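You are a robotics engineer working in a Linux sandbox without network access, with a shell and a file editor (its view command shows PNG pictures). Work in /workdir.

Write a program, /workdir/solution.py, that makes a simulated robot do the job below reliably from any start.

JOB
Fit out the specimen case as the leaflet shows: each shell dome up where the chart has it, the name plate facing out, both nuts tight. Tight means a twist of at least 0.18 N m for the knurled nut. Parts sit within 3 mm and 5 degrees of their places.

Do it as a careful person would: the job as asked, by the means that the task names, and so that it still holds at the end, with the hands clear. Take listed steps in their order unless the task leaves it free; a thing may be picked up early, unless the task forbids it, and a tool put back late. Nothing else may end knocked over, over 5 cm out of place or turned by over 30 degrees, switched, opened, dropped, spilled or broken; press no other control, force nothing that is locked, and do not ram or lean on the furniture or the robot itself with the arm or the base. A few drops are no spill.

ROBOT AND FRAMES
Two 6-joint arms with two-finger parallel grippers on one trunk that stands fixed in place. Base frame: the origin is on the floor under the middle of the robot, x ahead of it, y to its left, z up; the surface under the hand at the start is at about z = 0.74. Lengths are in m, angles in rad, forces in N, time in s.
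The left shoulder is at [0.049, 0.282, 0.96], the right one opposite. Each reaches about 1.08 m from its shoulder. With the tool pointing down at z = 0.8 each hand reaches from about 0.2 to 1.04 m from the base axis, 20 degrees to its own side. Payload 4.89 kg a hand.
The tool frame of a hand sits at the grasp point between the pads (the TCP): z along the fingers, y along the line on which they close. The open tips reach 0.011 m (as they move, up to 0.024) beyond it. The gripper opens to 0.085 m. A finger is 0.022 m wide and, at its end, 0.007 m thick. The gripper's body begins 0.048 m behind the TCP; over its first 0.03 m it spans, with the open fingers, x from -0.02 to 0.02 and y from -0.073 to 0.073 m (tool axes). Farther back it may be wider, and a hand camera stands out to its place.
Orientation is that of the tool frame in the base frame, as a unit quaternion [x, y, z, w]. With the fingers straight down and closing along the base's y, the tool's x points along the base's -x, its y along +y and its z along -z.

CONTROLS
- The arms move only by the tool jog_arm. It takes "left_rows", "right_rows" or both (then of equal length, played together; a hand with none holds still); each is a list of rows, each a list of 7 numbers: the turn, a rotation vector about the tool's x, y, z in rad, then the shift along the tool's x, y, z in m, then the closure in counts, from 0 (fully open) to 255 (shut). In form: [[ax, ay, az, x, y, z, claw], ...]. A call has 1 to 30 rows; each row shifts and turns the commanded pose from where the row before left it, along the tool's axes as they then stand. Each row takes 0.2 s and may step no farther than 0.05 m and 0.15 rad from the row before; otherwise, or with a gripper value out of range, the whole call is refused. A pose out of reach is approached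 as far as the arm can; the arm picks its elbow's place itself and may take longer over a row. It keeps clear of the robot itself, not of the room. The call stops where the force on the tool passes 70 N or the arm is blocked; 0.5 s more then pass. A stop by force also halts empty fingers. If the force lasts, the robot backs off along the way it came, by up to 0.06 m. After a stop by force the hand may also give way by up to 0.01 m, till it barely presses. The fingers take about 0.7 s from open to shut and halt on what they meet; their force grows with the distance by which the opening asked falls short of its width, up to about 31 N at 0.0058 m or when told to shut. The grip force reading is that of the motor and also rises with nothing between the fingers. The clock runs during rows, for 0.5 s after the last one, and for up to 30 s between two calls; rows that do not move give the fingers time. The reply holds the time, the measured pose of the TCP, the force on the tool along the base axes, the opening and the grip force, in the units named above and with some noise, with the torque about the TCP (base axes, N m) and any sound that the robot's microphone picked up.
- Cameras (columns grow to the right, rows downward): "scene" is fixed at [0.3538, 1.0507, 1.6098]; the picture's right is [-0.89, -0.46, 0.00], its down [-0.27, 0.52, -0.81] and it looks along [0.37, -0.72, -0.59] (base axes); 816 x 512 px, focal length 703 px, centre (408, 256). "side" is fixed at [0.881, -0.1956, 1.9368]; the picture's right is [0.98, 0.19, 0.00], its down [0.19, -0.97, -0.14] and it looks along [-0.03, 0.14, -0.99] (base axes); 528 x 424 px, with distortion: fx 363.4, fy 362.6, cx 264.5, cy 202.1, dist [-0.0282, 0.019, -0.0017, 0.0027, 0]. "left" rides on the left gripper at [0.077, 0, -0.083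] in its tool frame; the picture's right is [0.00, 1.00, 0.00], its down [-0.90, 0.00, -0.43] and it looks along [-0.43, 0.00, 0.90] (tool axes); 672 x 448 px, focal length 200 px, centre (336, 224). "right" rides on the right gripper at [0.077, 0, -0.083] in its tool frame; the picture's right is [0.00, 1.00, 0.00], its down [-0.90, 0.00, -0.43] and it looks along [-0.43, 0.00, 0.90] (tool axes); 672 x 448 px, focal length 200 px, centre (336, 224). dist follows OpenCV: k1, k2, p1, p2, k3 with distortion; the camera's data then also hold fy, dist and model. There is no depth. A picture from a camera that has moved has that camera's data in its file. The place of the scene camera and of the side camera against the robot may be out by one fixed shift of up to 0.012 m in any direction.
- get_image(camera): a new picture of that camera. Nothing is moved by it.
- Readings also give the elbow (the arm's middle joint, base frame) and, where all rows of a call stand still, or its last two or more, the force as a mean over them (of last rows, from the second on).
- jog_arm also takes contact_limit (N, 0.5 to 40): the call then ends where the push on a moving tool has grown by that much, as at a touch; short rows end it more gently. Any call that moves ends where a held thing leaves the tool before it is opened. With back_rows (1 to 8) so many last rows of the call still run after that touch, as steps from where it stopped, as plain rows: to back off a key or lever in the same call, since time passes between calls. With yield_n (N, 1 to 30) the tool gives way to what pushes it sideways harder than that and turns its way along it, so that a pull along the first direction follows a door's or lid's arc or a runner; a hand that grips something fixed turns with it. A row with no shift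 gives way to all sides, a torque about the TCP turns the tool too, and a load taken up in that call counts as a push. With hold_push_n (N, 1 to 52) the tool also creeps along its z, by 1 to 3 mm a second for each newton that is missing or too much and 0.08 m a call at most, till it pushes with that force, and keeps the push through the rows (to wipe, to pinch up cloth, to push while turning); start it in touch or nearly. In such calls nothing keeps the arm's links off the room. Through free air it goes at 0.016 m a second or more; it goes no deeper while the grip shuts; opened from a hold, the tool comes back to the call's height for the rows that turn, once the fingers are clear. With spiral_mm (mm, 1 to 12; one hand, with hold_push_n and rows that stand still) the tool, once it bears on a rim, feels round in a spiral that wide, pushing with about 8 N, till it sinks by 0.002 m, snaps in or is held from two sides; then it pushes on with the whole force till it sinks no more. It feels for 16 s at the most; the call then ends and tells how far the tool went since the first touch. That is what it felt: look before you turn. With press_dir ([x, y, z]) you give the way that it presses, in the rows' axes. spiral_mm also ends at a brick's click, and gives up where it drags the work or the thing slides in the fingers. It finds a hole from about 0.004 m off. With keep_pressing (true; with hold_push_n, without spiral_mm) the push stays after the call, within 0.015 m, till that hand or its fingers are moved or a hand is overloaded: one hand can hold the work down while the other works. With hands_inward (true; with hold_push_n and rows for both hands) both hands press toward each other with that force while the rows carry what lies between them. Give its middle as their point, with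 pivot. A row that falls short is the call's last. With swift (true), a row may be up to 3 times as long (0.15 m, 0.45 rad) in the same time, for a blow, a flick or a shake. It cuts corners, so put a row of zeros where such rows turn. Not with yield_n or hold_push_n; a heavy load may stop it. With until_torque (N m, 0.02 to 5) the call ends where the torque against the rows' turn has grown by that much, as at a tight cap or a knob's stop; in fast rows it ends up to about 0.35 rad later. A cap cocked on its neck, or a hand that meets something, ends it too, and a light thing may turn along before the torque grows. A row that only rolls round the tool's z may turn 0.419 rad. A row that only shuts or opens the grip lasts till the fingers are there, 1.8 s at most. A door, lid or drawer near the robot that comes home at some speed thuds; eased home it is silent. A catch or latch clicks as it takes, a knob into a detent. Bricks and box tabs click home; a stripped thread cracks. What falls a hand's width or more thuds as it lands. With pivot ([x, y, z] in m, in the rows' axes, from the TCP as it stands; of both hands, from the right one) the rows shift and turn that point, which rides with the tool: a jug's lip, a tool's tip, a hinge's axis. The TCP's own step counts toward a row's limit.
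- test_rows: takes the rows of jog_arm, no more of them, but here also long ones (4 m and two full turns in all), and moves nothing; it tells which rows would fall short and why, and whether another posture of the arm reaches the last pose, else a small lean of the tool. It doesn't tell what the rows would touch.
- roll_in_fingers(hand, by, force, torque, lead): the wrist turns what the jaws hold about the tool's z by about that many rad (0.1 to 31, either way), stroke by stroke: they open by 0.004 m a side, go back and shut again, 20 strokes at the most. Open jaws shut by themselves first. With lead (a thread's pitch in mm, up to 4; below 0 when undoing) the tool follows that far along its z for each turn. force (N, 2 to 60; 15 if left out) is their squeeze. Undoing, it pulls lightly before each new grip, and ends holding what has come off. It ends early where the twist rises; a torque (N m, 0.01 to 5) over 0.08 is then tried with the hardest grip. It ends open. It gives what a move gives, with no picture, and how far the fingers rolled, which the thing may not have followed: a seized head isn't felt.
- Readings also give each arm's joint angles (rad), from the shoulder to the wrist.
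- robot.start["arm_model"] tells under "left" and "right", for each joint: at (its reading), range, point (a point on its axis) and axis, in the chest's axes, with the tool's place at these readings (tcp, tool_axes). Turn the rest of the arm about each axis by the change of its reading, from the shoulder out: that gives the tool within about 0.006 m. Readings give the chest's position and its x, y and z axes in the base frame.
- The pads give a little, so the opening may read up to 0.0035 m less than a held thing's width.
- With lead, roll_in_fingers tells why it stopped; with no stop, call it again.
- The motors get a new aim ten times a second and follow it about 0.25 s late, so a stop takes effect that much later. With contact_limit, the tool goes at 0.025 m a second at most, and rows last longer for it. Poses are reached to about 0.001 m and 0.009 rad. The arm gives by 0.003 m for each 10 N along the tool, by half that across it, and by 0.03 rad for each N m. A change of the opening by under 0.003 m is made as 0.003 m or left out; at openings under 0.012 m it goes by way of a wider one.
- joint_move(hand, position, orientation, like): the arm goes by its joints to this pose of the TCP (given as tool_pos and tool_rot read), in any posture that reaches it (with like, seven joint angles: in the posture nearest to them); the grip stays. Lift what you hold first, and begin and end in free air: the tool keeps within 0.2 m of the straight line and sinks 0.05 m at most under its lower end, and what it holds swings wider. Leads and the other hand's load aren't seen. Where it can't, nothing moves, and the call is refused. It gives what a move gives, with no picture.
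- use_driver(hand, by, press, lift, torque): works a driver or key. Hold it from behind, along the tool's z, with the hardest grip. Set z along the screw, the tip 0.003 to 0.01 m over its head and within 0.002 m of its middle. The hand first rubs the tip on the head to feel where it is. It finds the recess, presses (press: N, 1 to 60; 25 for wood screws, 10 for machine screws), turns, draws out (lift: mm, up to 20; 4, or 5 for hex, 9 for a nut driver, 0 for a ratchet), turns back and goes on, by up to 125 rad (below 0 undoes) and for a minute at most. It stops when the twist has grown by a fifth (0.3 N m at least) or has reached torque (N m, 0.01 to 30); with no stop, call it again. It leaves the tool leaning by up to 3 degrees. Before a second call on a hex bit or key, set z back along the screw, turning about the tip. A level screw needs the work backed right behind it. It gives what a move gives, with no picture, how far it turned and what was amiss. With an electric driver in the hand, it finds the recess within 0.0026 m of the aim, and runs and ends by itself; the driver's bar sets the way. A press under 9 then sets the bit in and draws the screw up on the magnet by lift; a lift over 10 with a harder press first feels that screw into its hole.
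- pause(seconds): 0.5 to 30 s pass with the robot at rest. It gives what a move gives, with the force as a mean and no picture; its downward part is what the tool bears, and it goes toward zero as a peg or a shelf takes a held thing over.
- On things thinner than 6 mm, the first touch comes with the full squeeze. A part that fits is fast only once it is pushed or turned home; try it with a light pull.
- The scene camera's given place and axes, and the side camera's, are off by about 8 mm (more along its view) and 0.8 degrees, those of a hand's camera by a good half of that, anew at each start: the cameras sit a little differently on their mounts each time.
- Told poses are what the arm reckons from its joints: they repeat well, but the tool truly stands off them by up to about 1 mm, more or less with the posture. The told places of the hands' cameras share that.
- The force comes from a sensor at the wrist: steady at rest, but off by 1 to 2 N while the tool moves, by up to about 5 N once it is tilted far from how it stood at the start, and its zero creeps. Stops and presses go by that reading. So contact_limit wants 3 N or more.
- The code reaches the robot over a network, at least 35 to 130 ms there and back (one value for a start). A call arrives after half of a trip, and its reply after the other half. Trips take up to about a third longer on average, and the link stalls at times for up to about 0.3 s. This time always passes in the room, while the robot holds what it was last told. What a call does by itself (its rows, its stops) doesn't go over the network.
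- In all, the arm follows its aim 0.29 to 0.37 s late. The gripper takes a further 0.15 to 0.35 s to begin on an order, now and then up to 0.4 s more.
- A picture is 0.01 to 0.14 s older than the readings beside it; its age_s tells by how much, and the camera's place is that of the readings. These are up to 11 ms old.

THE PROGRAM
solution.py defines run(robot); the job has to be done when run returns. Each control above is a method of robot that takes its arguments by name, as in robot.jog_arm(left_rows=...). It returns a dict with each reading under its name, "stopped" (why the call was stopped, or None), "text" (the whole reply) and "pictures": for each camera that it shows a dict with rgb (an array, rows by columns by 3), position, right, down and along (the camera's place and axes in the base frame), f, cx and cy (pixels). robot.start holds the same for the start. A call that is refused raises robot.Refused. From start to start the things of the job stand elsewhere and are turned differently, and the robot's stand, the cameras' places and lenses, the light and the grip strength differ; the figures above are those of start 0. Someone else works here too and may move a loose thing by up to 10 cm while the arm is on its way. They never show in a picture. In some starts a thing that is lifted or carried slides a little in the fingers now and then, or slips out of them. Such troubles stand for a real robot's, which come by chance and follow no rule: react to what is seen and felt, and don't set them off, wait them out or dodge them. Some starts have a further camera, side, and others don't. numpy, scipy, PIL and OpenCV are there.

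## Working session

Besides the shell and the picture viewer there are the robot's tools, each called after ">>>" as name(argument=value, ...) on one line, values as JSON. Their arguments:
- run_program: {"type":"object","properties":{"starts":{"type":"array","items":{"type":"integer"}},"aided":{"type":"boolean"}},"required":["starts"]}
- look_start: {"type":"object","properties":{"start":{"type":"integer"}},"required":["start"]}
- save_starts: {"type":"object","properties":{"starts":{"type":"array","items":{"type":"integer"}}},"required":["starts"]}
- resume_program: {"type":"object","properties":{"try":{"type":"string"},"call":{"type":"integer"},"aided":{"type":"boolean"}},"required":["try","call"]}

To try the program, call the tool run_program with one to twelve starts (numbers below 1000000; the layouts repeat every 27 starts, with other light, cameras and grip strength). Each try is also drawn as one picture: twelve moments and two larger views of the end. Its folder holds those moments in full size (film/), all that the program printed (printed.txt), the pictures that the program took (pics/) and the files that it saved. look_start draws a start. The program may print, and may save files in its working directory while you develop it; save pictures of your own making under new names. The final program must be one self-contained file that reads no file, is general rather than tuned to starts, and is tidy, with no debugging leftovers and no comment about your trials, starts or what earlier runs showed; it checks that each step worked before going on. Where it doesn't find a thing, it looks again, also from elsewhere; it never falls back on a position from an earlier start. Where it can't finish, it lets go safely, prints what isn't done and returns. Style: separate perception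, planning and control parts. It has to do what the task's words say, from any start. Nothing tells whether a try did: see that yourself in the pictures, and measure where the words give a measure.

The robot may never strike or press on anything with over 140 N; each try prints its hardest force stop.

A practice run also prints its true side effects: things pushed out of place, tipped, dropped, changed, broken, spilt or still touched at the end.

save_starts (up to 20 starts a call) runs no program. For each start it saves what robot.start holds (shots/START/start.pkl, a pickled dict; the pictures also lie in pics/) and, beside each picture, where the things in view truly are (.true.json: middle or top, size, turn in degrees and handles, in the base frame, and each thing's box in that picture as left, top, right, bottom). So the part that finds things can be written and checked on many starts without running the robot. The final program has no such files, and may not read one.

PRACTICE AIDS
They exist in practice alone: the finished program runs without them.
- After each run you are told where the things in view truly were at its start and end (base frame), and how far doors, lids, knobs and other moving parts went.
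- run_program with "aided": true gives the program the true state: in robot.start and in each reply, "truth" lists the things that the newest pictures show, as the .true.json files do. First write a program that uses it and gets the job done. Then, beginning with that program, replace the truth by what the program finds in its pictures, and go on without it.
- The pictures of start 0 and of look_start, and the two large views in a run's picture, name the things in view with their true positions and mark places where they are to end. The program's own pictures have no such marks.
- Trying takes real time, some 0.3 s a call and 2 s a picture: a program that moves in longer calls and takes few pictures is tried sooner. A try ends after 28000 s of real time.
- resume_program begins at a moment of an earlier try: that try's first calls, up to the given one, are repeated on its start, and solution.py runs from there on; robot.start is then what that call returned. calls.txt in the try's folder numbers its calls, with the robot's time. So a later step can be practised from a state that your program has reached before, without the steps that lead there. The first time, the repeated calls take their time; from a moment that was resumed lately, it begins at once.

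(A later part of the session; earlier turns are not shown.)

```bash
cd /workdir/dev; sed -n 400,800p src/g_job.py
```

```text
        return self.on_ground(self.pieces[piece].pose)

    def sight(self, hand, piece):
        """Finds a piece exactly, from straight above."""
        for _ in range(4):
            rough = self.place_of(piece)
            lean = least_lean(hand.side, rough)
            view = self.look_from(hand, look_pose(hand.side, rough, 0.165 + 0.03 * (lean > 0), 0, lean))
            blank = []
            if piece not in NUTS:
                blank = [self.case, *self.seated]
                if self.in_case(rough):
                    self.refit(self.case, view, self.seated)
            rims = [rough] + [raised(rough, 0.65 * piece.height * MM)] * (piece in self.fallen)
            others = [body for other, body in self.pieces.items() if other is not piece]
            for radius, hidden in ((0.02, blank), (0.11, blank + others)):
                pose, score = max((locate_piece(view, piece, rim, radius, hidden) for rim in rims), key=itemgetter(1))
                note("sight", piece.name, radius, ps(pose), score, "in case", ps(inverse(self.case.pose) @ pose), self.true(piece, pose))
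                if score > (0.42 if self.in_case(pose) or piece in self.fallen else 0.5):
                    break
            else:
                break
            self.pieces[piece].pose = self.on_ground(pose)
            if distance(pose, rough) < 0.012:
                return
        del self.pieces[piece]
        raise Trouble(f"the {piece.name} is not where it was")

    def feel_down(self, hand, pinch, height):
        """Lowers the open fingers round a piece. Returns how high over the ground they met something."""
        hand.opening = pinch.opening
        tool = raised(pinch.tool, tip_reach(pinch.opening) - tip_reach(pinch.width))
        hand.travel(raised(tool, height))
        short = hand.touch(raised(tool, -0.004), 3) - 0.004
        note("down", "width", pinch.width / MM, "opening", pinch.opening / MM, "room", pinch.room / MM, "high", short / MM, "yaw", tool_yaw(tool) / DEG)
        return short

    def pick_up(self, hand, piece, pinch):
        """Shuts the fingers, which draw the piece to the middle between them."""
        hand.rise(max(tip_reach(pinch.width) - tip_reach(pinch.opening), 0) + 0.0004)
        across = (pinch.tool[:3, 1] @ (hand.pose - pinch.tool)[:3, 3]) * pinch.tool[:3, 1]
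        self.pieces[piece].pose = shifted(pinch.settled, across)
        hand.grasp(self.pieces[piece], 0.7 * piece.height * MM, OPEN)
        note("gap", hand.gap / MM)

    def grip_by_dome(self, hand, shell):
        """Moves the grip up the dome of a wide shell, until the fingers fit into its cell."""
        for _ in range(4):
            if abs(hand.gap - NARROW_GAP) < 0.8 * MM:
                return
            climb = shell.height_at(NARROW_GAP) - shell.height_at(hand.gap)
            hand.set_opening(shell.width * MM + 0.004)
            hand.rise(climb)
            hand.grasp(self.pieces[shell], shell.height * MM, OPEN)
            note("dome", climb / MM, hand.gap / MM)

    def take_piece(self, hand, piece):
        pinch = table_pinch(hand.side, piece, self.pieces[piece].pose, self.obstacles(piece))
        if self.feel_down(hand, pinch, 0.03) > 0.005:
            self.pieces = {known: body for known, body in self.pieces.items() if self.in_case(body.pose)}
            raise Trouble(f"the fingers met something beside the {piece.name}")
        self.pick_up(hand, piece, pinch)

    def take_from_cell(self, hand, shell):
        """Takes a shell, or, where a finger finds no room beside it, pushes it toward the middle of its cell."""
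        pose = self.pieces[shell].pose
        cell = self.case.pose @ nearest_cell(inverse(self.case.pose) @ pose)
        pinch = cell_pinch(shell, pose, cell)
        if self.feel_down(hand, pinch, 0.036) < 0.0025:
            self.pick_up(hand, shell, pinch)
            return
        hand.rise(0.0004)
        hand.set_opening(np.clip(pinch.opening - 2 * distance(pose, pinch.settled), 0.013, pinch.opening - 0.004))
        hand.set_opening(pinch.opening)
        hand.rise(0.035)

    def carry_piece(self, hand, piece, end, via=()):
        studs = [Body(STUD_BULK, at_height(self.case.pose @ seat, TABLE)) for seat in SEAT_NUTS]
        way = low_way(hand.side, [hand.aim, *via, end], hand.in_hand, self.obstacles(piece) + studs + self.in_rack)
        hand.carry(end, way)

    def put_down(self, hand, pose, tight=False):
        """Lowers the load until it bears, and lets go. In a tight cell the fingers close in again above it."""
        short = hand.touch(raised(pose, -0.004), 3)
        note("put", short / MM, hand.gap / MM)
        hand.check_hold()
        hand.set_opening(hand.gap + (0.0032 if tight else 0.0045))
        if tight:
            hand.rise(0.005)
            hand.set_opening(hand.gap - 0.0035)
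        hand.rise(0.035, 0.01)

    def set_aside(self, hand, piece, other, room=0.06):
        """Puts the piece that a hand holds where the other hand, which may be the same, can take it upright."""
        start = hand.load.pose
        spot = free_spot({hand.side, other.side}, start, self.obstacles(piece), room)
        pose = shifted(hand.pose, spot[:3, 3] - start[:3, 3])
        self.carry_piece(hand, piece, raised(pose, 0.02))
        self.put_down(hand, pose)

    def rake(self, hand, piece, start, end):
        """Draws a far piece over the table toward the robot."""
        hand.opening = RAKE_GAP
        hand.travel(raised(start, 0.03))
        short = hand.touch(raised(start, -0.004), 3)
        note("rake", short / MM, ps(start), ps(end))
        if short > 0.008:
            raise Trouble(f"the fingers met something behind the {piece.name}")
        hand.rise(0.0012)
        way = end[:3, 3] - start[:3, 3]
        short = hand.touch(shifted(hand.aim, way), 6, 0.005)
        self.pieces[piece].pose = shifted(self.pieces[piece].pose, way * (1 - (short + 0.006) / np.linalg.norm(way)))
        hand.go(shifted(hand.aim, -0.012 * way / np.linalg.norm(way)), step=0.005)

    def hands_for(self, start, place):
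        """The hand that takes a piece where it lies, and the hand that puts it in its place."""
        hands = (self.left, self.right)
        costs = {(taker, putter): least_lean(taker.side, start) + 9 * least_lean(putter.side, place)
                 + 0.01 * (taker is not putter) + 0.001 * (taker.aim[2, 3] > 0.97) for taker in hands for putter in hands}
        return min(costs, key=costs.get)

    def fetch(self, piece, place):
        """Sees to it that a piece lies in the case, or where a hand that reaches the place can take it upright."""
        for _ in range(5):
            hand, putter = self.hands_for(self.place_of(piece), place)
            self.sight(self.take_turn(hand), piece)
            pose = self.pieces[piece].pose
            far = least_lean(hand.side, pose) > 0
            if self.in_case(pose) or hand is putter and not far:
                return hand, putter
            lane = far and rake_way(hand.side, piece, pose, self.obstacles(piece))
            if lane:
                self.rake(hand, piece, *lane)
            else:
                self.take_piece(hand, piece)
                self.set_aside(hand, piece, putter)
        raise Trouble(f"the {piece.name} could not be brought within reach")

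    def take_shell(self, hand, shell):
        (self.take_from_cell if self.in_case(self.pieces[shell].pose) else self.take_piece)(hand, shell)

    def inspect(self, shell):
        """Looks at a shell on the open table from several sides. Returns its pose with its tilt."""
        place = self.pieces[shell].pose
        views = [self.look_from(self.left, look_pose("left", shifted(place, (dx, dy, 0)), 0.165))
                 for dx, dy in ((0, 0), (-0.02, 0.11), (-0.1, 0), (-0.02, -0.11))]
        pose = shell_attitude(views, shell, place)
        note("INSPECTED", shell.name, SPY[0].n, ps(place))
        note("attitude", shell.name, ps(pose), "tilt", tilt_of(pose) / DEG, self.true(shell, pose))
        return pose

    def turn_over(self, shell, grip):
        """Takes a shell by its rim with a leaning hand, and lets it go with the hand laid over the other way."""
        hand = self.left
        hand.opening = shell.length * MM + 0.01
        hand.travel(raised(grip, 0.035))
        if hand.touch(grip, 3) > 5 * MM:
            raise Trouble(f"the hand met something beside the {shell.name}")
        hand.rise(0.001)
        hand.grasp(self.pieces[shell], 0.7 * shell.height * MM, OPEN)
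        end = laying_pose(hand.pose, self.obstacles(shell))
        upright = [tool_pose(*pose[:2, 3], TABLE + 0.075, tool_yaw(pose)) for pose in (grip, end)]
        hand.carry(raised(end, 0.03), [raised(hand.aim, 0.03), *upright, raised(end, 0.045)])
        short = hand.touch(end, 3)
        note("laid", short / MM, hand.gap / MM)
        hand.check_hold()
        hand.set_opening(hand.gap + 0.02)
        hand.go(hand.aim @ flat(0.01, 0, 0, -0.04), raised(end, 0.06), raised(upright[1], 0.015), step=0.02)

    def right_shell(self, shell):
        """Sees to it that a shell that fell lies dome up on the table."""
        for _ in range(10):
            hand, _ = self.fetch(shell, flat(0.7, 0.5))
            grip, obstacles = None, self.obstacles(shell)
            if hand is self.left and clearance(self.pieces[shell].pose[None, :3, 3], obstacles)[0] > 0.035:
                pose = self.inspect(shell)
                if pose[2, 2] > 0.5:
                    self.fallen.remove(shell)
                    return
                grip = turning_grip(shell, pose, obstacles)
            if grip is not None:
                self.turn_over(shell, grip)
                continue
            self.take_shell(hand, shell)
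            if hand.load:
                self.set_aside(hand, shell, self.left, 0.15)
        raise Trouble(f"the {shell.name} could not be turned dome up")

    def tool_in_cell(self, hand, shell, slide):
        """The fingers open across an oblong shell; for a round one, along a diagonal or as they stand in the cell."""
        place, yaw = self.case.pose @ cell_seat(shell.name), tool_yaw(hand.aim)
        if shell.oblong:
            yaw += wrap(tool_yaw(hand.tool_at(place)) + shell.skew * DEG - yaw, np.pi)
        elif not slide:
            diagonals = wrap(yaw_of(self.case.pose) + np.array([DIAGONAL, -DIAGONAL]), np.pi)
            yaw = diagonals[abs(diagonals - yaw).argmin()]
        return tool_for(place, hand.in_hand, yaw if abs(yaw) < 110 * DEG else wrap(yaw, np.pi))

    def put_in_cell(self, hand, shell):
        slide = distance(hand.load.pose, self.case.pose @ cell_seat(shell.name)) < 0.025
        if slide:
            hand.rise(0.001)
            hand.touch(at_height(self.tool_in_cell(hand, shell, slide), hand.aim[2, 3]), 4)
        else:
            above = CASE_TOP - CASE_FLOOR + 0.008
            over = raised(self.tool_in_cell(hand, shell, slide), above)
            self.carry_piece(hand, shell, over, lane_to(over, hand.aim, self.case.pose))
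            self.refit(self.case, hand.look(), self.seated)
            hand.go(raised(self.tool_in_cell(hand, shell, slide), above - 0.004))
        self.put_down(hand, self.tool_in_cell(hand, shell, slide), too_wide(shell))

    def place_shell(self, shell, allowance):
        """The allowance is a share of the job's tolerance; it grows with each correction."""
        seat = cell_seat(shell.name)
        if shell in self.fallen:
            self.right_shell(shell)
        for leniency in (0, 0, 0.1, 0.2, 0.4, 0.8):
            hand, putter = self.fetch(shell, self.case.pose @ seat)
            pose = self.pieces[shell].pose
            off = misplacement(shell, pose, self.case.pose @ seat)
            if off < allowance + leniency:
                if off > 1:
                    print(f"The {shell.name} lies a little off its place.")
                return
            self.take_shell(hand, shell)
            if not hand.load:
                continue
            if hand is putter and too_wide(shell) and not self.in_case(pose):
                self.grip_by_dome(hand, shell)
            if hand is putter and (not shell.oblong or hand.gap < min(shell.width * MM, NARROW_GAP) + 1.5 * MM):
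                self.put_in_cell(hand, shell)
            else:
                self.set_aside(hand, shell, putter)
        raise Trouble(f"the {shell.name} didn't come to its place")

    # ---- Lid and nuts

    def fit_lid(self):
        seat = inverse(self.case.pose) @ squared(self.case.pose @ SEAT_LID)
        hand = self.grip_knob(self.case.pose @ seat)
        hand.go(pulled_in("right", raised(hand.aim, 0.02)), step=0.01)
        self.lid.freedom = LID_IN_FINGERS
        for radius in (2.2 * MM, 3 * MM, 3 * MM):
            hand.carry(raised(hand.tool_at(self.case.pose @ seat), STUD_TOP - CASE_TOP + 0.006))
            self.line_up(hand, seat, 0.7 * MM)
            hand.touch(raised(hand.aim, TABLE + STUD_TOP - 0.0015 - self.lid.pose[2, 3]), 3, 0.001)
            hand.go(*spiral(hand.aim, radius, 3 * MM))
            hand.touch(raised(hand.aim, -0.02), 8)
            hand.check_hold()
            note("lid", ps(inverse(self.case.pose @ seat) @ self.lid.pose))
            if self.lid.pose[2, 3] < TABLE + CASE_TOP + 2.5 * MM:
                hand.set_opening(0.04)
                hand.rise(0.03)
                self.lid.pose, self.case.shape = self.case.pose @ seat, SHUT_CASE
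                return
        raise Trouble("the lid didn't go down over the studs")

    def follow_case(self, view):
        """Finds the shut case again, and its lid with it."""
        self.refit(self.case, view)
        self.lid.pose = squared(self.case.pose @ SEAT_LID)

    def nut_seat(self, nut):
        return sorted(SEAT_NUTS, key=lambda seat: -(self.case.pose @ seat)[1, 3])[NUTS.index(nut)]

    def start_nut(self, nut):
        """Sets a nut on its stud, and keeps hold of it."""
        seat = self.nut_seat(nut)
        hand, _ = self.fetch(nut, self.case.pose @ seat)
        self.take_piece(hand, nut)
        above = at_height(seat, STUD_TOP + 0.006)
        over = raised(tool_for(self.case.pose @ above, hand.in_hand, 0), 0.01)
        self.carry_piece(hand, nut, over, lane_to(over, hand.aim, self.case.pose))
        self.follow_case(hand.look())
        hand.go(tool_for(self.case.pose @ above, hand.in_hand, 0))
        hand.touch(raised(hand.aim, -0.015), 3, 0.001)
        for radius in (2 * MM, 3.5 * MM, 3.5 * MM, None):
            hand.check_hold()
            note("nut", ps(inverse(self.case.pose @ seat) @ hand.load.pose))
            sunk = TABLE + STUD_TOP - hand.load.pose[2, 3]
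            if sunk > 3.5 * MM:
                return hand
            if not radius or sunk < -1.3 * MM:
                break
            hand.go(*spiral(hand.aim, radius, 1.5 * MM))
            hand.touch(raised(hand.aim, -0.009), 3, 0.001)
        self.set_aside(hand, nut, hand)
        raise Trouble("a nut didn't go onto its stud")

    def regrip_nut(self, nut):
        seat = self.nut_seat(nut)
        hand = self.take_turn(self.hands_for(self.case.pose @ seat, self.case.pose @ seat)[1])
        self.follow_case(self.look_from(hand, look_pose(hand.side, self.case.pose @ seat, 0.2)))
        self.pieces[nut].pose = raised(self.case.pose @ seat, self.on_studs[nut])
        grip = flat(*self.pieces[nut].pose[:2, 3], 0, self.pieces[nut].pose[2, 3]) @ grip_at(0, 0, 2 * MM, 0, 0, 0.026)
        hand.opening = 0.038
        hand.travel(raised(grip, 0.025))
        hand.touch(grip)
        hand.grasp(self.pieces[nut], 20 * MM, 30 * MM)
        return hand

    def fit_nut(self, nut):
        hand = self.regrip_nut(nut) if nut in self.on_studs else self.start_nut(nut)
        self.on_studs[nut], torque = 0.0, nut_torque(hand.squeeze)
        tight = any(hand.screw(31, 1.0, torque) for _ in range(4))
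        hand.unwind()
        if torque < MOST_TORQUE:
            hand.set_opening(0)
            hand.move(hand.aim @ flat(0, 0, 0.3), step=0.005, until_torque=MOST_TORQUE)
            hand.set_opening(0.036)
        probe = self.case.pose @ self.nut_seat(nut) @ grip_at(0, 0, NUT_HEIGHT, -yaw_of(self.case.pose), 0, 0.015)
        hand.rise(0.025)
        hand.set_opening(0.015)
        proud = self.on_studs[nut] = hand.touch(raised(probe, -0.006), 3) - 6 * MM
        hand.rise(0.03)
        note("proud", proud / MM, tight)
        if proud < -4 * MM:
            del self.on_studs[nut], self.pieces[nut]
            raise Trouble("a nut is not on its stud")
        if proud > 2.5 * MM or not tight:
            raise Trouble("a nut is not tight on the lid")

    def return_case(self):
        target = squared(self.case_start @ SEAT_LID)
        hand = self.grip_knob(target)
        before = self.lid.pose
        hand.move(hand.tool_at(target), step=0.005, contact_limit=15)
        hand.set_opening(0.04)
        hand.rise(0.03)
        self.lid.pose = at_height(levelled(self.lid.pose), target[2, 3])
        self.case.pose = self.lid.pose @ inverse(before) @ self.case.pose

    # ---- The whole job

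    def let_go(self):
        """Sets down what a hand still holds, and draws both hands back."""
        for hand in (self.left, self.right):
            if hand.opening == 0:
                self.fallen |= {piece for piece, body in self.pieces.items() if body is hand.last_load
                                and (body.pose - self.on_ground(body.pose))[2, 3] > 0.012}
                hand.set_opening(0)
            if hand.pinching:
                hand.touch(raised(hand.aim, -0.08), 3)
                hand.set_opening(hand.gap + 0.006)
            hand.move(pulled_in(hand.side, at_height(hand.aim, max(CLEAR_Z, hand.aim[2, 3]))))

    def attempt(self, name, step, *arguments):
        try:
            step(*arguments)
        except (Trouble, ValueError) as trouble:
            print(f"{name}: {trouble}")
            note(traceback.format_exc() if isinstance(trouble, ValueError) else None)
            self.let_go()
            return False
        note(self.checkpoint(name))
        return True

    def finish(self, steps):
        """Tries each step, and comes back to those that failed. Returns the names of those that stay undone."""
        for _ in range(3):
            steps = [step for step in steps if not (self.attempt(*step) or self.attempt(*step))]
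        return [step[0] for step in steps]

    def stages(self):
        """The stages of the job in their order, each as a function that lists its steps."""
        def shells(what, allowance):
            return [(f"{what} {shell.name}", self.place_shell, shell, allowance) for shell in filling_order(self.case.pose)]

        return {
            "finding the things": lambda: [("survey", self.survey)],
            "bringing the case within reach": lambda: [("case", self.bring_case_near)],
            "calibrating": lambda: [(f"{hand.side} camera", self.recalibrate, hand) for hand in (self.left, self.right)],
            "the long divider": lambda: [("long divider", self.fit_long)],
            "the short dividers": lambda: [(f"short divider {k + 1}", self.fit_short, k) for k in range(4)],
            "the shells": lambda: shells("placing the", 0.82),
            "the name plate": lambda: [("name plate", self.fit_plate)],
            "checking the shells": lambda: shells("checking the", 1.0),
            "the lid": lambda: [("lid", self.fit_lid)],
            "the nuts": lambda: [(nut.name, self.fit_nut, nut) for nut in NUTS],
            "putting the case back": lambda: [("finished case", self.return_case)]}


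def run(robot):
    job = Job(robot)
    stages = job.stages()
    for number, (stage, steps) in enumerate(stages.items()):
        undone = job.finish(steps())
        if undone:
            print(f"Not done: {', '.join(undone)}. Not begun: {', '.join(list(stages)[number + 1:]) or 'nothing'}.")
            break
    else:
        print("The case is fitted out.")
    job.finish([(f"parking the {hand.side} hand", job.park, hand) for hand in (job.left, job.right)])
```

```bash
cd /workdir/dev; cat src/d_shells.py; cat src/z_debug.py; cat build.py
```

```text
# ---- Shells and nuts.


def appearance(colours):
    return np.stack([colours.mean(axis=-1), redness(colours), yellowness(colours)], axis=-1)


def disc(inner, outer, step):
    half = int(outer / step)
    radius = np.hypot(*np.mgrid[-half:half + 1, -half:half + 1]) * step
    kernel = ((radius >= inner) & (radius <= outer)).astype(np.float32)
    return kernel / kernel.sum()


def mean_over(image, kernel):
    return cv2.filter2D(image.astype(np.float32), -1, kernel, borderType=cv2.BORDER_CONSTANT)


def colour_match(looks, shell):
    """Near 1 where the colour is the shell's, allowing for shade and for paler or deeper tints."""
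    colour = np.array(shell.colour)
    spread = np.array([0.16, 0.04, 0.04]) + np.array([0.2, 0.2, 0.2]) * abs(colour) + 0.08 * np.hypot(*colour[1:])
    return np.exp(-0.25 * (((looks - colour) / spread) ** 2).sum(axis=-1))


def bare_table(looks):
    return (abs(looks[..., 0] + 0.1) < 0.35) & (abs(looks[..., 1]) < 0.06) & (abs(looks[..., 2] - 0.02) < 0.09)


def find_shells(views, shells, blank):
    """Rough places of those of the shells that lie on the table."""
    grid = Grid((0.56, -0.7), (1.12, 0.7), 2 * MM)
    core, halo = disc(0, 10 * MM, grid.step), disc(28 * MM, 35 * MM, grid.step)
    points = grid.points(TABLE + 8 * MM)
    scores, count = np.zeros((len(shells), *points.shape[:2])), 0.4
    for view in views:
        colours, valid = top_down(view, grid, TABLE + 8 * MM)
        valid &= ~hidden_behind(points.reshape(-1, 3), view.pose[:3, 3], blank, -3 * MM).reshape(valid.shape)
        looks = appearance(np.log(mean_over(np.exp(colours), core).clip(1e-3)))
        alone = mean_over(bare_table(appearance(cv2.blur(colours, (3, 3)))) & valid, halo)
        alone /= np.maximum(mean_over(valid, halo), 0.4)
        weight = (mean_over(valid, core) > 0.95) * np.minimum(1, 0.3 / np.linalg.norm(points - view.pose[:3, 3], axis=2))
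        scores += [weight * alone * ndimage.maximum_filter(colour_match(looks, shell), 3) for shell in shells]
        count = count + weight
    scores = ndimage.gaussian_filter(scores / count, (0, 2, 2))
    best = scores.max(axis=0)
    cells = np.argwhere((best == ndimage.maximum_filter(best, 25)) & (best > 0.08))
    table = ndimage.maximum_filter(scores, (1, 7, 7))[:, cells[:, 0], cells[:, 1]]
    return {shells[k]: flat(*grid.place(*cells[j]), 0, TABLE)
            for k, j in zip(*linear_sum_assignment(-table)) if table[k, j] > 0.08}


COLOUR_OVER_SHADE = appearance(np.eye(3)) * (0.35, 0.7, 0.7)


def shell_pattern(shell, scale=0.96, tint_weight=0.5, emphasis=np.eye(3)):
    colour = np.array(shell.colour) * (0.5, 1, 1)

    def tint(colours):
        looks = appearance(cv2.GaussianBlur(colours, (0, 0), 1.0)) * (0.5, 1, 1)
        along = looks @ colour / (colour @ colour)
        across = np.linalg.norm(looks - along[..., None] * colour, axis=-1) / np.linalg.norm(colour)
        return 0.5 * (along - 0.7 * across)

    outline = shell.outline(scale, 150)
    tangents = np.roll(outline, -1, axis=0) - np.roll(outline, 1, axis=0)
    return Pattern(0.3 * shell.height * MM, [np.c_[outline, tangents]], tint,
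                   [shell.outline(share, 120) for share in (0.6, 0.7, 0.8, 0.9)],
                   [shell.outline(share, 120) for share in (1.04, 1.12, 1.2)], tint_weight, emphasis)


def locate_piece(view, piece, rough, radius, blank):
    """The pose of a piece that lies within that radius of the rough one, and the score of the match.

    The colour tells which piece it is; the rim alone tells exactly where, since shade misleads the colour.
    """
    def slide(pattern, grid, yaws):
        return slide_pattern(pattern, [view], grid, yaws, blank * (grid is wide), rough[2, 3])

    wide = Grid.around(rough, radius + 32 * MM, 1.2 * MM)
    if piece in NUTS:
        return slide(NUT_PATTERN, Grid.around(slide(NUT_PATTERN, wide, [0])[0], 36 * MM, 0.5 * MM), [0])
    yaws = np.arange(0, 360 / piece.arms if piece.arms else 180 if piece.oblong else 1, 6) * DEG
    pose, score = slide(shell_pattern(piece), wide, yaws)
    near = Grid.around(pose, piece.length * MM / 2 + 6 * MM, 0.4 * MM)
    if len(yaws) > 1:
        yaws = yaw_of(slide(shell_pattern(piece, 0.96, 0, COLOUR_OVER_SHADE), near, yaws)[0]) + np.arange(-4, 4.1) * DEG
    rims = [slide(shell_pattern(piece, scale, 0, COLOUR_OVER_SHADE), near, yaws) for scale in (0.92, 0.95, 0.98, 1.01)]
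    return max(rims, key=itemgetter(1))[0], score


NUT_PATTERN = Pattern(
    NUT_HEIGHT, [top_edges(NUT, np.eye(4), NUT_HEIGHT)], yellowness,
    [ring((0, 0, 0), radius * MM, 40)[0][:, :2] for radius in (6, 8, 10, 12)],
    [ring((0, 0, 0), radius * MM, 60)[0][:, :2] for radius in (22, 26)])


def find_nuts(views, blank):
    """Rough places of what looks like a nut on the table, the likeliest first."""
    grid, blank, places = Grid((0.58, -0.85), (1.08, 0.45), 1.5 * MM), list(blank), []
    for _ in range(4):
        pose, score = slide_pattern(NUT_PATTERN, views, grid, [0], blank)
        if score < 0.5:
            break
        places.append(pose)
        blank.append(Body(NUTS[0].bulk, pose))
    return places


def stands_out(looks):
    """Where the colour is not that of the table, lit or shaded; its shade is yellowish."""
    light, red, yellow = np.moveaxis(looks, -1, 0)
    shade = np.minimum(light, 0)
    return (np.hypot(red + 0.07 * shade, (yellow + 0.25 * shade) / 1.5) > 0.08) | (light < -0.65) | (light > 0.18)


def touching_planes(view, shell, place):
    """Planes through the camera that touch a shell, but not on its shaded near side: outward normals and distances."""
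    z, grid, eye = TABLE + shell.height * MM / 2, Grid.around(place, 0.045, 0.5 * MM), view.pose[:3, 3]
    colours, valid = top_down(view, grid, z)
    foreign = stands_out(appearance(cv2.GaussianBlur(colours, (0, 0), 1.5))) & valid
    foreign = ndimage.binary_fill_holes(ndimage.binary_closing(foreign, iterations=2))
    labels, _ = ndimage.label(ndimage.binary_opening(foreign, disc(0, 3 * MM, grid.step)))
    near = np.linalg.norm(grid.points(z)[..., :2] - place[:2, 3], axis=2) < 0.015
    blob = grid.points(z)[labels == np.bincount(labels[near & (labels > 0)], minlength=2)[1:].argmax() + 1, :2]
    if not len(blob):
        return np.zeros((0, 4))
    outward = ring((0, 0, 0), 1, 24)[0][:, :2]
    planes = np.c_[outward, ((blob - eye[:2]) @ outward.T).max(axis=0) / (eye[2] - z)]
    planes /= np.linalg.norm(planes, axis=1, keepdims=True)
    return np.c_[planes, planes @ eye - 0.5 * MM][planes[:, 2] > -0.1]


def shell_attitude(views, shell, place):
    """The pose in which a shell may rest on the table that best fills its silhouettes in the views."""
    planes = np.vstack([touching_planes(view, shell, place) for view in views])
    normals, spins = planes[:, :3], np.arange(0, 180 if shell.oblong else 72 if shell.arms else 1, 12)
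    angles = np.array(list(product(np.arange(0, 360, 12), (0, 105, 118, 130, 145, 160, 172), spins)))
    slopes, dome, best = np.c_[normals[:, :2], np.ones(len(planes))], shell.dome(), (np.inf, place)
    for rotation in Rotation.from_euler("ZYZ", angles, degrees=True).as_matrix():
        points = dome @ rotation.T
        z = TABLE - points[:, 2].min()
        gaps, trust = planes[:, 3] - (points @ normals.T).max(axis=0) - normals[:, 2] * z, np.ones(len(planes))
        for _ in range(4):
            solution = np.linalg.lstsq(slopes * trust[:, None], gaps * trust, rcond=None)[0]
            errors = np.hypot((gaps - slopes @ solution) / MM, 1)
            trust = 1 / errors
        if np.log(errors).mean() < best[0]:
            best = np.log(errors).mean(), rigid(rotation, (*solution[:2], z))
    return best[1]


def holder_shows(views, case_pose):
    """Whether the foot of the brass holder lies before the wall at -y of that pose."""
    holder = np.array([(x, -84, 3) for x in range(-24, 25, 2)]) * MM
    beside = np.array([(s * x, -84, 3) for x in range(50, 76, 2) for s in (1, -1)]) * MM
    votes = []
    for view in views:
        eye = apply(inverse(case_pose), view.pose[:3, 3])
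        pixels = [view.project(apply(case_pose, points)) for points in (holder, beside)]
        if eye[1] < -0.085 and min(view.sees(p).mean() for p in pixels) > 0.9:
            tints = [np.median(yellowness(np.log(np.maximum(view.sample(p[None]), 0) + 8))) for p in pixels]
            votes.append(tints[0] - tints[1])
    return bool(votes) and np.median(votes) > 0.25


import pickle,os,traceback
def ps(p): return '(%.1f %.1f %.1f yaw %.2f)'%(*(p[:3,3]*1000),yaw_of(p)/DEG)
def ms(c):
    d=inverse(CAMERA_MOUNT)@c.mount;return np.round(np.r_[d[:3,3],turn_vector(d[:3,:3])]*1000,1)
class Spy:
    def __init__(s,r): s.r=r;s.start=r.start;s.Refused=r.Refused;s.n=CALL0;s.truth=None;s.log=open('log.txt','w')
    def __getattr__(s,name):
        def f(**kw):
            o=getattr(s.r,name)(**kw);s.n+=1
            if o.get('pictures'): s.truth=o.get('truth')
            side='left' if 'left_rows' in kw or kw.get('hand')=='left' else 'right'
            if name not in('get_image','test_rows'):
                print(s.n,name,side,len(kw.get(side+'_rows',[])),{k:v for k,v in kw.items() if 'rows' not in k},'t',o['time'],o[side+'_tool_pos'],o[side+'_tool_rot'],'F',o[side+'_ft_force'],'M',o[side+'_moment'],'gap',o[side+'_finger_gap'],o[side+'_finger_force'],o['stopped'],'|',' '.join(l for l in o['text'].split('\n') if not l.startswith(('left_','right_','chest','time'))),file=s.log,flush=True)
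            else: print(s.n,name,kw.get('camera'),file=s.log,flush=True)
            return o
        return f
_print=print
def fmt(x):
    if isinstance(x,(float,np.floating)): return '%.2f'%x
    if isinstance(x,np.ndarray): return str(np.round(x,2))
    return str(x)
def note(*a):
    if a and a[0] is not None: _print('   #',*map(fmt,a),file=SPY[0].log,flush=True)
def print(*a,**k):
    if 'file' not in k and SPY: _print('   #!',*a,file=SPY[0].log,flush=True);a=(SPY[0].n,)+a
    _print(*a,**k)
SPY=[]
_look=Hand.look
def _look2(self):
    v=_look(self);v.n=SPY[0].n
    pickle.dump(dict(rgb=v.rgb.astype(np.uint8),tool=v.tool,mount=v.camera.mount,gap=self.gap,side=self.side,truth=SPY[0].truth),open('v%04d.pkl'%v.n,'wb'));return v
Hand.look=_look2
def dump(job):
    bodies=[]
    def d(o):
        if isinstance(o,Body):
            if not any(o is b for b in bodies): bodies.append(o)
            return ('Body',([k for k,v in globals().items() if v is o.shape]+[o.shape.boxes])[0],o.pose,o.freedom,[o is b for b in bodies].index(True))
        if isinstance(o,Hand): return ('Hand',o.aim,o.opening,o.camera.mount)
        if isinstance(o,list): return ('list',[d(x) for x in o])
        if isinstance(o,dict): return ('dict',{getattr(k,'name',k):d(x) for k,x in o.items()})
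        if isinstance(o,Piece): return ('piece',o.name)
        if isinstance(o,set): return ('raw',set())
        return ('raw',o)
    return {k:d(v) for k,v in vars(job).items()}
BODIES={}
def undump(d,old=None):
    P={**SHELLS,**{n.name:n for n in NUTS}}
    if d[0]=='Body': return BODIES.setdefault(d[4],Body(globals()[d[1]] if isinstance(d[1],str) else Shape(np.zeros((0,3)),np.zeros((0,3)),d[1]),d[2],d[3]))
    if d[0]=='Hand': old.aim,old.opening,old.camera.mount=d[1:];return old
    if d[0]=='list': return [undump(x) for x in d[1]]
    if d[0]=='dict': return {P.get(k,k):undump(x) for k,x in d[1].items()}
    if d[0]=='piece': return P[d[1]]
    return d[1]
def _cp(job,name):
    pickle.dump((SPY[0].n,dump(job)),open('state_%s.pkl'%name.replace(' ','_'),'wb'));note('DONE',name)
Job.checkpoint=_cp
def _true(job,piece,pose):
    for t in SPY[0].truth or []:
        if t['name']==piece.name:
            P=flat(*t['centre'][:2],t['yaw']*DEG,t['foot_top_z'][0]);return 'TRUE '+ps(inverse(job.case.pose)@P)+' tilt %s'%t['tilt']
    return ''
Job.true=_true
def final(job,name='final'):
    import json
    o=SPY[0].get_image(camera='scene');json.dump(o.get('truth'),open(name+'.json','w'))
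def run(robot):
    SPY.clear();BODIES.clear();SPY.append(Spy(robot));job=Job(SPY[0])
    if STATE:
        import base64
        for k,d in pickle.loads(base64.b64decode(STATE)).items(): setattr(job,k,undump(d,getattr(job,k,None)))
    try:
        for st in STAGES:
            if '\n' in st: exec(st,dict(globals(),job=job,self=job,R=job.right,L=job.left));continue
            first,last=st.replace('_',' ').split(':');on=not first;stop=False
            for stage,steps in job.stages().items():
                if 'shells' in stage and job.case is None: continue
                todo=[]
                for s in steps():
                    on=on or s[0]==first
                    if on and not stop: todo.append(s)
                    stop=stop or s[0]==last
                undone=job.finish(todo)
                if undone:
                    print('FAILED',undone)
                    if stage[:4] in('find','brin','cali') or stage=='the lid': break
                if stage=='checking the shells' and todo: job.park(job.left);final(job,'open')
                if stop: break
        for h in (job.left,job.right): job.park(h)
        final(job)
    except Exception: print(traceback.format_exc()[-700:])
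# python3 build.py stage1,stage2 [state.pkl]   |  python3 build.py final
import sys,glob,pickle,base64
src=''.join(open(f).read() for f in sorted(glob.glob('/workdir/dev/src/[a-y]_*.py')))
if sys.argv[1]=='final': src=''.join(l for l in src.splitlines(True) if not l.lstrip().startswith('note(')).rstrip()+'\n'
else:
    st,n=None,0
    if len(sys.argv)>2:
        n,d=pickle.load(open(sys.argv[2],'rb'));n=int(sys.argv[3]) if len(sys.argv)>3 else n;st=base64.b64encode(pickle.dumps(d)).decode();print('resume at call',n)
    stages=[open(s[1:]).read() if s[0]=='@' else s for s in sys.argv[1].split(',')]
    src+=f"STAGES={stages!r}\nSTATE={st!r}\nCALL0={n}\n"+open('/workdir/dev/src/z_debug.py').read()
open('/workdir/solution.py','w').write(src);compile(src,'s','exec')
```

```bash
cd /workdir; ls; ls start0 start0/pics; ls runs | tail -15; ls runs/035_start200 | grep -v '^v0' | head -50; cat start0/pics/000_scene.true.json 2>/dev/null | head -50
```

```text
dev
pics
runs
shots
solution.py
start0
v
start0:
pics

start0/pics:
000_left.json
000_left.png
000_right.json
000_right.png
000_scene.json
000_scene.png
000_side.json
000_side.png
034_start7
034_start8
034_start9
035_start200
035_start201
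035_start202
035_start203
035_start204
035_start205
035_start206
035_start207
035_start208
035_start209
035_start210
035_start211
calls.txt
film
film.png
final.json
log.txt
open.json
pics
printed.txt
solution.py
state_case.pkl
state_checking_the_cushion_star.pkl
state_checking_the_fan_scallop.pkl
state_checking_the_rock_mussel.pkl
state_checking_the_sea_urchin.pkl
state_checking_the_spotted_cowrie.pkl
state_checking_the_violet_snail.pkl
state_checking_the_wedge_clam.pkl
state_checking_the_young_paua.pkl
state_finished_case.pkl
state_first_nut.pkl
state_left_camera.pkl
state_lid.pkl
state_long_divider.pkl
state_name_plate.pkl
state_placing_the_cushion_star.pkl
state_placing_the_fan_scallop.pkl
state_placing_the_rock_mussel.pkl
state_placing_the_sea_urchin.pkl
state_placing_the_spotted_cowrie.pkl
state_placing_the_violet_snail.pkl
state_placing_the_wedge_clam.pkl
state_placing_the_young_paua.pkl
state_right_camera.pkl
state_second_nut.pkl
state_short_divider_1.pkl
state_short_divider_2.pkl
state_short_divider_3.pkl
state_short_divider_4.pkl
state_survey.pkl
```

View /workdir/start0/pics/000_scene.png

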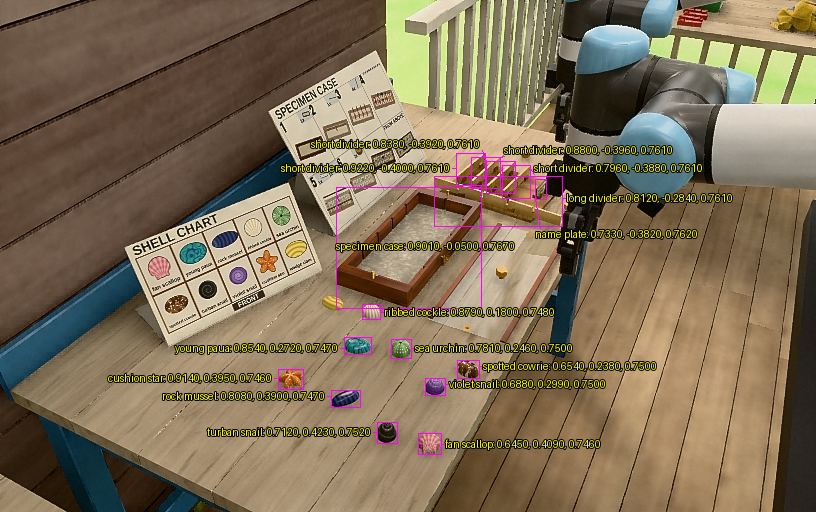

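```bash
cd /workdir/dev; cat ed.py; cat lg.sh; cat off.py; cat dr.py; cat check.py; for r in 200 207 208 209; do echo == $r; cat ../runs/035_start$r/printed.txt | cut -c1-160; done
```

```text
import glob
def sub(*pairs):
    """old,new,old,new... ; old may be (from,to). Finds the file by itself; reports and skips what fails."""
    for a,b in zip(pairs[::2],pairs[1::2]):
        key=a[0] if isinstance(a,tuple) else a
        hits=[(p,s) for p in glob.glob('/workdir/dev/src/*.py') for s in [open(p).read()] for _ in range(s.count(key))]
        if len(hits)!=1: print('SKIPPED',len(hits),repr(key[:90]));continue
        p,s=hits[0]
        if isinstance(a,tuple):
            i=s.index(a[0]);j=s.find(a[1],i) if a[1] else len(s)
            if j<0: print('SKIPPED no end',a);continue
            s=s[:i]+b+s[j:]
        else: s=s.replace(a,b)
        open(p,'w').write(s)
#!/bin/bash
# lg.sh run from to
f=$(ls -d /workdir/runs/$1*|head -1)/log.txt
awk -v a=$2 -v b=$3 '{ if ($1 ~ /^[0-9]+$/) n=$1; if (n>=a && n<=b) print }' $f | sed -e 's/| \(left\|right\) joints allow[^]]*\]//' -e 's/jog_arm //' -e 's/; the commanded pose now.*got//' -e 's/ None//' -e 's/ {}//' | cut -c1-${4:-230}
# offline helpers
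import glob,pickle,json,sys,time,os
for _f in sorted(glob.glob('/workdir/dev/src/[a-y]_*.py')): exec(compile(open(_f).read(),_f,'exec'))
def V(f,cam):
    p=pickle.load(open(f,'rb'));return View(p,cam,p['tp'],p['gap'])
def truth(s):
    out={}
    for f in glob.glob(f'/workdir/shots/{s}/pics/*.true.json'):
        d=json.load(open(f));d=d if isinstance(d,list) else d.get('things',d)
        for t in d: out[(t['name'],tuple(t['centre']))]=t
    return list(out.values())
def draw(view,bodies,sc=2):
    im=cv2.resize(view.rgb[:,:,::-1].astype(np.uint8),None,fx=sc,fy=sc,interpolation=cv2.INTER_CUBIC)
    for b in bodies:
        P=apply(b.pose,b.shape.points);uv=view.project(P);ok=view.sees(uv)&~hidden_behind(P,view.pose[:3,3],bodies)
        for u in uv[ok]: cv2.circle(im,tuple(np.round((u+.5)*sc-.5).astype(int)),1,(255,0,0),-1)
    return np.ascontiguousarray(im[::-1,::-1])
def sheet(ims,cols,name='a'):
    ims=list(ims)
    while len(ims)%cols: ims.append(ims[0]*0)
    cv2.imwrite(f'/workdir/v/{name}.png',np.vstack([np.hstack(ims[i:i+cols]) for i in range(0,len(ims),cols)]))
def ps(p): return '(%.1f %.1f %.1f yaw %.2f)'%(*(p[:3,3]*1000),yaw_of(p)/DEG)
def ms(c):
    d=inverse(CAMERA_MOUNT)@c.mount;return np.round(np.r_[d[:3,3],turn_vector(d[:3,:3])]*1000,1)
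def W(run,n):
    f=glob.glob(f'/workdir/runs/{run}*/v{n:04d}.pkl')[0];d=pickle.load(open(f,'rb'));c=Camera();c.mount=d['mount']
    Rc=d['tool'][:3,:3]@CAMERA_MOUNT[:3,:3]
    return View(dict(rgb=d['rgb'],right=Rc[:,0],down=Rc[:,1],along=Rc[:,2],f=200.1,cx=336,cy=224),c,d['tool'][:3,3],d['gap'])
def state(run,st): return pickle.load(open(glob.glob(f'/workdir/runs/{run}*/state_{st}.pkl')[0],'rb'))[1]
from off import *
import re
def drops(pat='029'):
    out=[]
    for run in sorted(glob.glob(f'/workdir/runs/{pat}*'),key=lambda r:int(r.split('start')[1])):
        sh={}
        for l in open(run+'/log.txt'):
            m=re.match(r'\s+# SHOT (\w+) (\d+)',l)
            if m: sh.setdefault(m[1],[]).append(int(m[2]))
        for tag,ns in sh.items(): out.append((run,tag,ns,pickle.load(open(run+f'/drop_{tag}.pkl','rb'))))
    return out
def WV(run,n):
    d=pickle.load(open(run+f'/v{n:04d}.pkl','rb'));c=Camera();c.mount=d['mount']
    Rc=d['tool'][:3,:3]@CAMERA_MOUNT[:3,:3]
    v=View(dict(rgb=d['rgb'],right=Rc[:,0],down=Rc[:,1],along=Rc[:,2],f=200.1,cx=336,cy=224),c,d['tool'][:3,3],d['gap']);v.truth=d['truth'];return v
if __name__=='__main__':
    ims=[]
    for i,(run,tag,ns,d) in enumerate(drops()):
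        v=WV(run,ns[0]);name={'0':'long divider','5':'name plate'}.get(tag,'short divider')
        T=min((t for t in v.truth if t['name']==name),key=lambda t:np.hypot(*(np.array(t['centre'][:2])-d[0][:2,3]))+.02*abs(wrap(t['yaw']*DEG-yaw_of(d[0]),np.pi)),default=None)
        if T: print(i,run.split('_')[-1],tag,'from',ps(d[0]),'moved',np.round((np.array(T['centre'])-np.r_[d[0][:2,3],TABLE])*1e3),'dyaw %.0f'%(wrap(T['yaw']*DEG-yaw_of(d[0]))/DEG),'tilt',T['tilt'],T['foot_top_z'])
        u=v.project(np.r_[d[0][:2,3],.76]).astype(int)
        im=cv2.getRectSubPix(v.rgb[:,:,::-1].astype(np.uint8),(220,170),(float(u[0]),float(u[1])))[::-1,::-1]
        im=cv2.resize(np.ascontiguousarray(im),None,fx=1.5,fy=1.5,interpolation=cv2.INTER_CUBIC);cv2.putText(im,f'{i}',(3,18),0,.7,(0,0,255),2);ims.append(im)
    sheet(ims,6)
# python3 check.py 027  -> errors of the parts against their seats, from the logged truth
from off import *
for run in sorted(glob.glob(f'/workdir/runs/{sys.argv[1]}*')):
    for which in sys.argv[2:] or ['final']:
        try: T=json.load(open(run+f'/{which}.json'))
        except Exception: print(run[-9:],'none');continue
        if not T: continue
        P=lambda t: flat(*t['centre'][:2],t['yaw']*DEG,t['foot_top_z'][0])
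        c=[t for t in T if t['name']=='specimen case'][0];C=P(c)@flat(0,3*MM)
        sh=[np.array(t['centre'][:2]) for t in T if t['name']=='short divider']
        sh=[p for p in sh if np.hypot(*(p-C[:2,3]))<.11]
        if len(sh)==4:
            u=C[:2,0];sh.sort(key=lambda p:p@u);d=(sh[3]-sh[0])*3+(sh[2]-sh[1]);C=flat(*(np.mean(sh,0)+C[:2,3])/2,np.arctan2(d[1],d[0])*.5+.5*(yaw_of(C) if abs(yaw_of(C))<3 else 0),TABLE)
        out=[]
        for t in T:
            o=inverse(C)@P(t)
            if t['name'] in SHELLS:
                o=inverse(cell_seat(t['name']))@o;e=np.hypot(*o[:2,3])/MM;y=wrap(yaw_of(o),np.pi)/DEG
                out.append('%s %.1f'%(t['name'].split()[1][:4]+('T' if 'turban' in t['name'] else ''),e)+('/%d'%round(y) if SHELLS[t['name']].oblong else '')+('!' if e>3 or SHELLS[t['name']].oblong and abs(y)>5 else '')+(' tilt%s'%t['tilt'] if t['tilt'] else ''))
            elif t['name']!='specimen case':
                seats={'long divider':[SEAT_LONG],'short divider':SEAT_SHORTS,'name plate':[SEAT_PLATE]}[t['name']]
                e=min(np.linalg.norm((inverse(s)@o)[:3,3]) for s in seats)/MM
                if e>2 or t['tilt']: out.append('%s %.1f tilt %s!'%(t['name'],e,t['tilt']))
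        print(run.split('_')[-1][5:],' '.join(out))
== 200
27 case: the right hand was stopped in row 5 (right hand): the held thing left the tool; the commanded pose is now the measured one
233 placing the young paua: the left hand was stopped in row 4 (left hand): the held thing left the tool; the commanded pose is now the measured one
325 placing the ribbed cockle: the left hand was stopped in row 6 (left hand): the held thing left the tool; the commanded pose is now the measured one
364 placing the ribbed cockle: the hand met something beside the ribbed cockle
402 placing the turban snail: the turban snail is not where it was
424 placing the turban snail: the turban snail is not where it was
483 placing the ribbed cockle: the hand met something beside the ribbed cockle
497 placing the ribbed cockle: the hand met something beside the ribbed cockle
519 placing the turban snail: the turban snail is not where it was
539 placing the turban snail: the turban snail wasn't found
553 placing the ribbed cockle: the hand met something beside the ribbed cockle
567 placing the ribbed cockle: the hand met something beside the ribbed cockle
589 placing the turban snail: the turban snail is not where it was
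611 placing the turban snail: the turban snail is not where it was
613 FAILED ['placing the ribbed cockle', 'placing the turban snail']
656 checking the ribbed cockle: the hand met something beside the ribbed cockle
670 checking the ribbed cockle: the hand met something beside the ribbed cockle
696 checking the turban snail: the turban snail is not where it was
718 checking the turban snail: the turban snail is not where it was
738 checking the ribbed cockle: the hand met something beside the ribbed cockle
752 checking the ribbed cockle: the hand met something beside the ribbed cockle
774 checking the turban snail: the turban snail is not where it was
794 checking the turban snail: the turban snail wasn't found
808 checking the ribbed cockle: the hand met something beside the ribbed cockle
822 checking the ribbed cockle: the hand met something beside the ribbed cockle
842 checking the turban snail: the turban snail wasn't found
864 checking the turban snail: the turban snail is not where it was
866 FAILED ['checking the ribbed cockle', 'checking the turban snail']
== 207
313 placing the young paua: the left hand missed its grip
325 placing the young paua: the left hand missed its grip
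381 placing the young paua: the left hand missed its grip
399 placing the young paua: the left hand missed its grip
420 placing the young paua: the left hand was stopped in row 3 (left hand): the held thing left the tool; the commanded pose is now the measured one
510 placing the young paua: the left hand was stopped in row 3 (left hand): the held thing left the tool; the commanded pose is now the measured one
513 FAILED ['placing the young paua']
579 checking the young paua: the left hand missed its grip
591 checking the young paua: the left hand missed its grip
628 checking the young paua: the left hand was stopped in row 2 (left hand): the force on the tool passed its limit at 70 N (the readings are from after the sto
647 checking the young paua: the left hand missed its grip
668 checking the young paua: the left hand was stopped in row 3 (left hand): the held thing left the tool; the commanded pose is now the measured one
700 checking the young paua: the left hand was stopped in row 3 (left hand): the held thing left the tool; the commanded pose is now the measured one
703 FAILED ['checking the young paua']
712 lid: the right hand was stopped in row 4 (right hand): the held thing left the tool; the commanded pose is now the measured one
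770 second nut: the right hand was stopped in row 6 (right hand): the held thing left the tool; the commanded pose is now the measured one
== 208
68 long divider: the right hand was stopped in row 16 (right hand): the held thing left the tool; the commanded pose is now the measured one
86 long divider: the right hand missed its grip
209 placing the wedge clam: the left hand missed its grip
220 placing the wedge clam: the left hand missed its grip
399 placing the young paua: the left hand was stopped in row 1 (left hand): the held thing left the tool; the commanded pose is now the measured one
538 name plate: the name plate didn't go into its holder
633 name plate: the name plate didn't go into its holder
728 name plate: the name plate didn't go into its holder
745 name plate: the fingers met a part from above
759 name plate: the fingers met a part from above
773 name plate: the fingers met a part from above
775 FAILED ['name plate']
== 209
286 placing the ribbed cockle: the left hand was stopped in row 10 (left hand): the held thing left the tool; the commanded pose is now the measured one
453 placing the young paua: the left hand was stopped in row 3 (left hand): the held thing left the tool; the commanded pose is now the measured one
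589 checking the young paua: the right hand missed its grip
604 checking the young paua: the right hand missed its grip
618 checking the young paua: the right hand missed its grip
631 checking the young paua: the right hand missed its grip
650 checking the young paua: the right hand missed its grip
665 checking the young paua: the right hand missed its grip
667 FAILED ['checking the young paua']
675 lid: the right hand was stopped in row 1 (right hand): the held thing left the tool; the commanded pose is now the measured one
```

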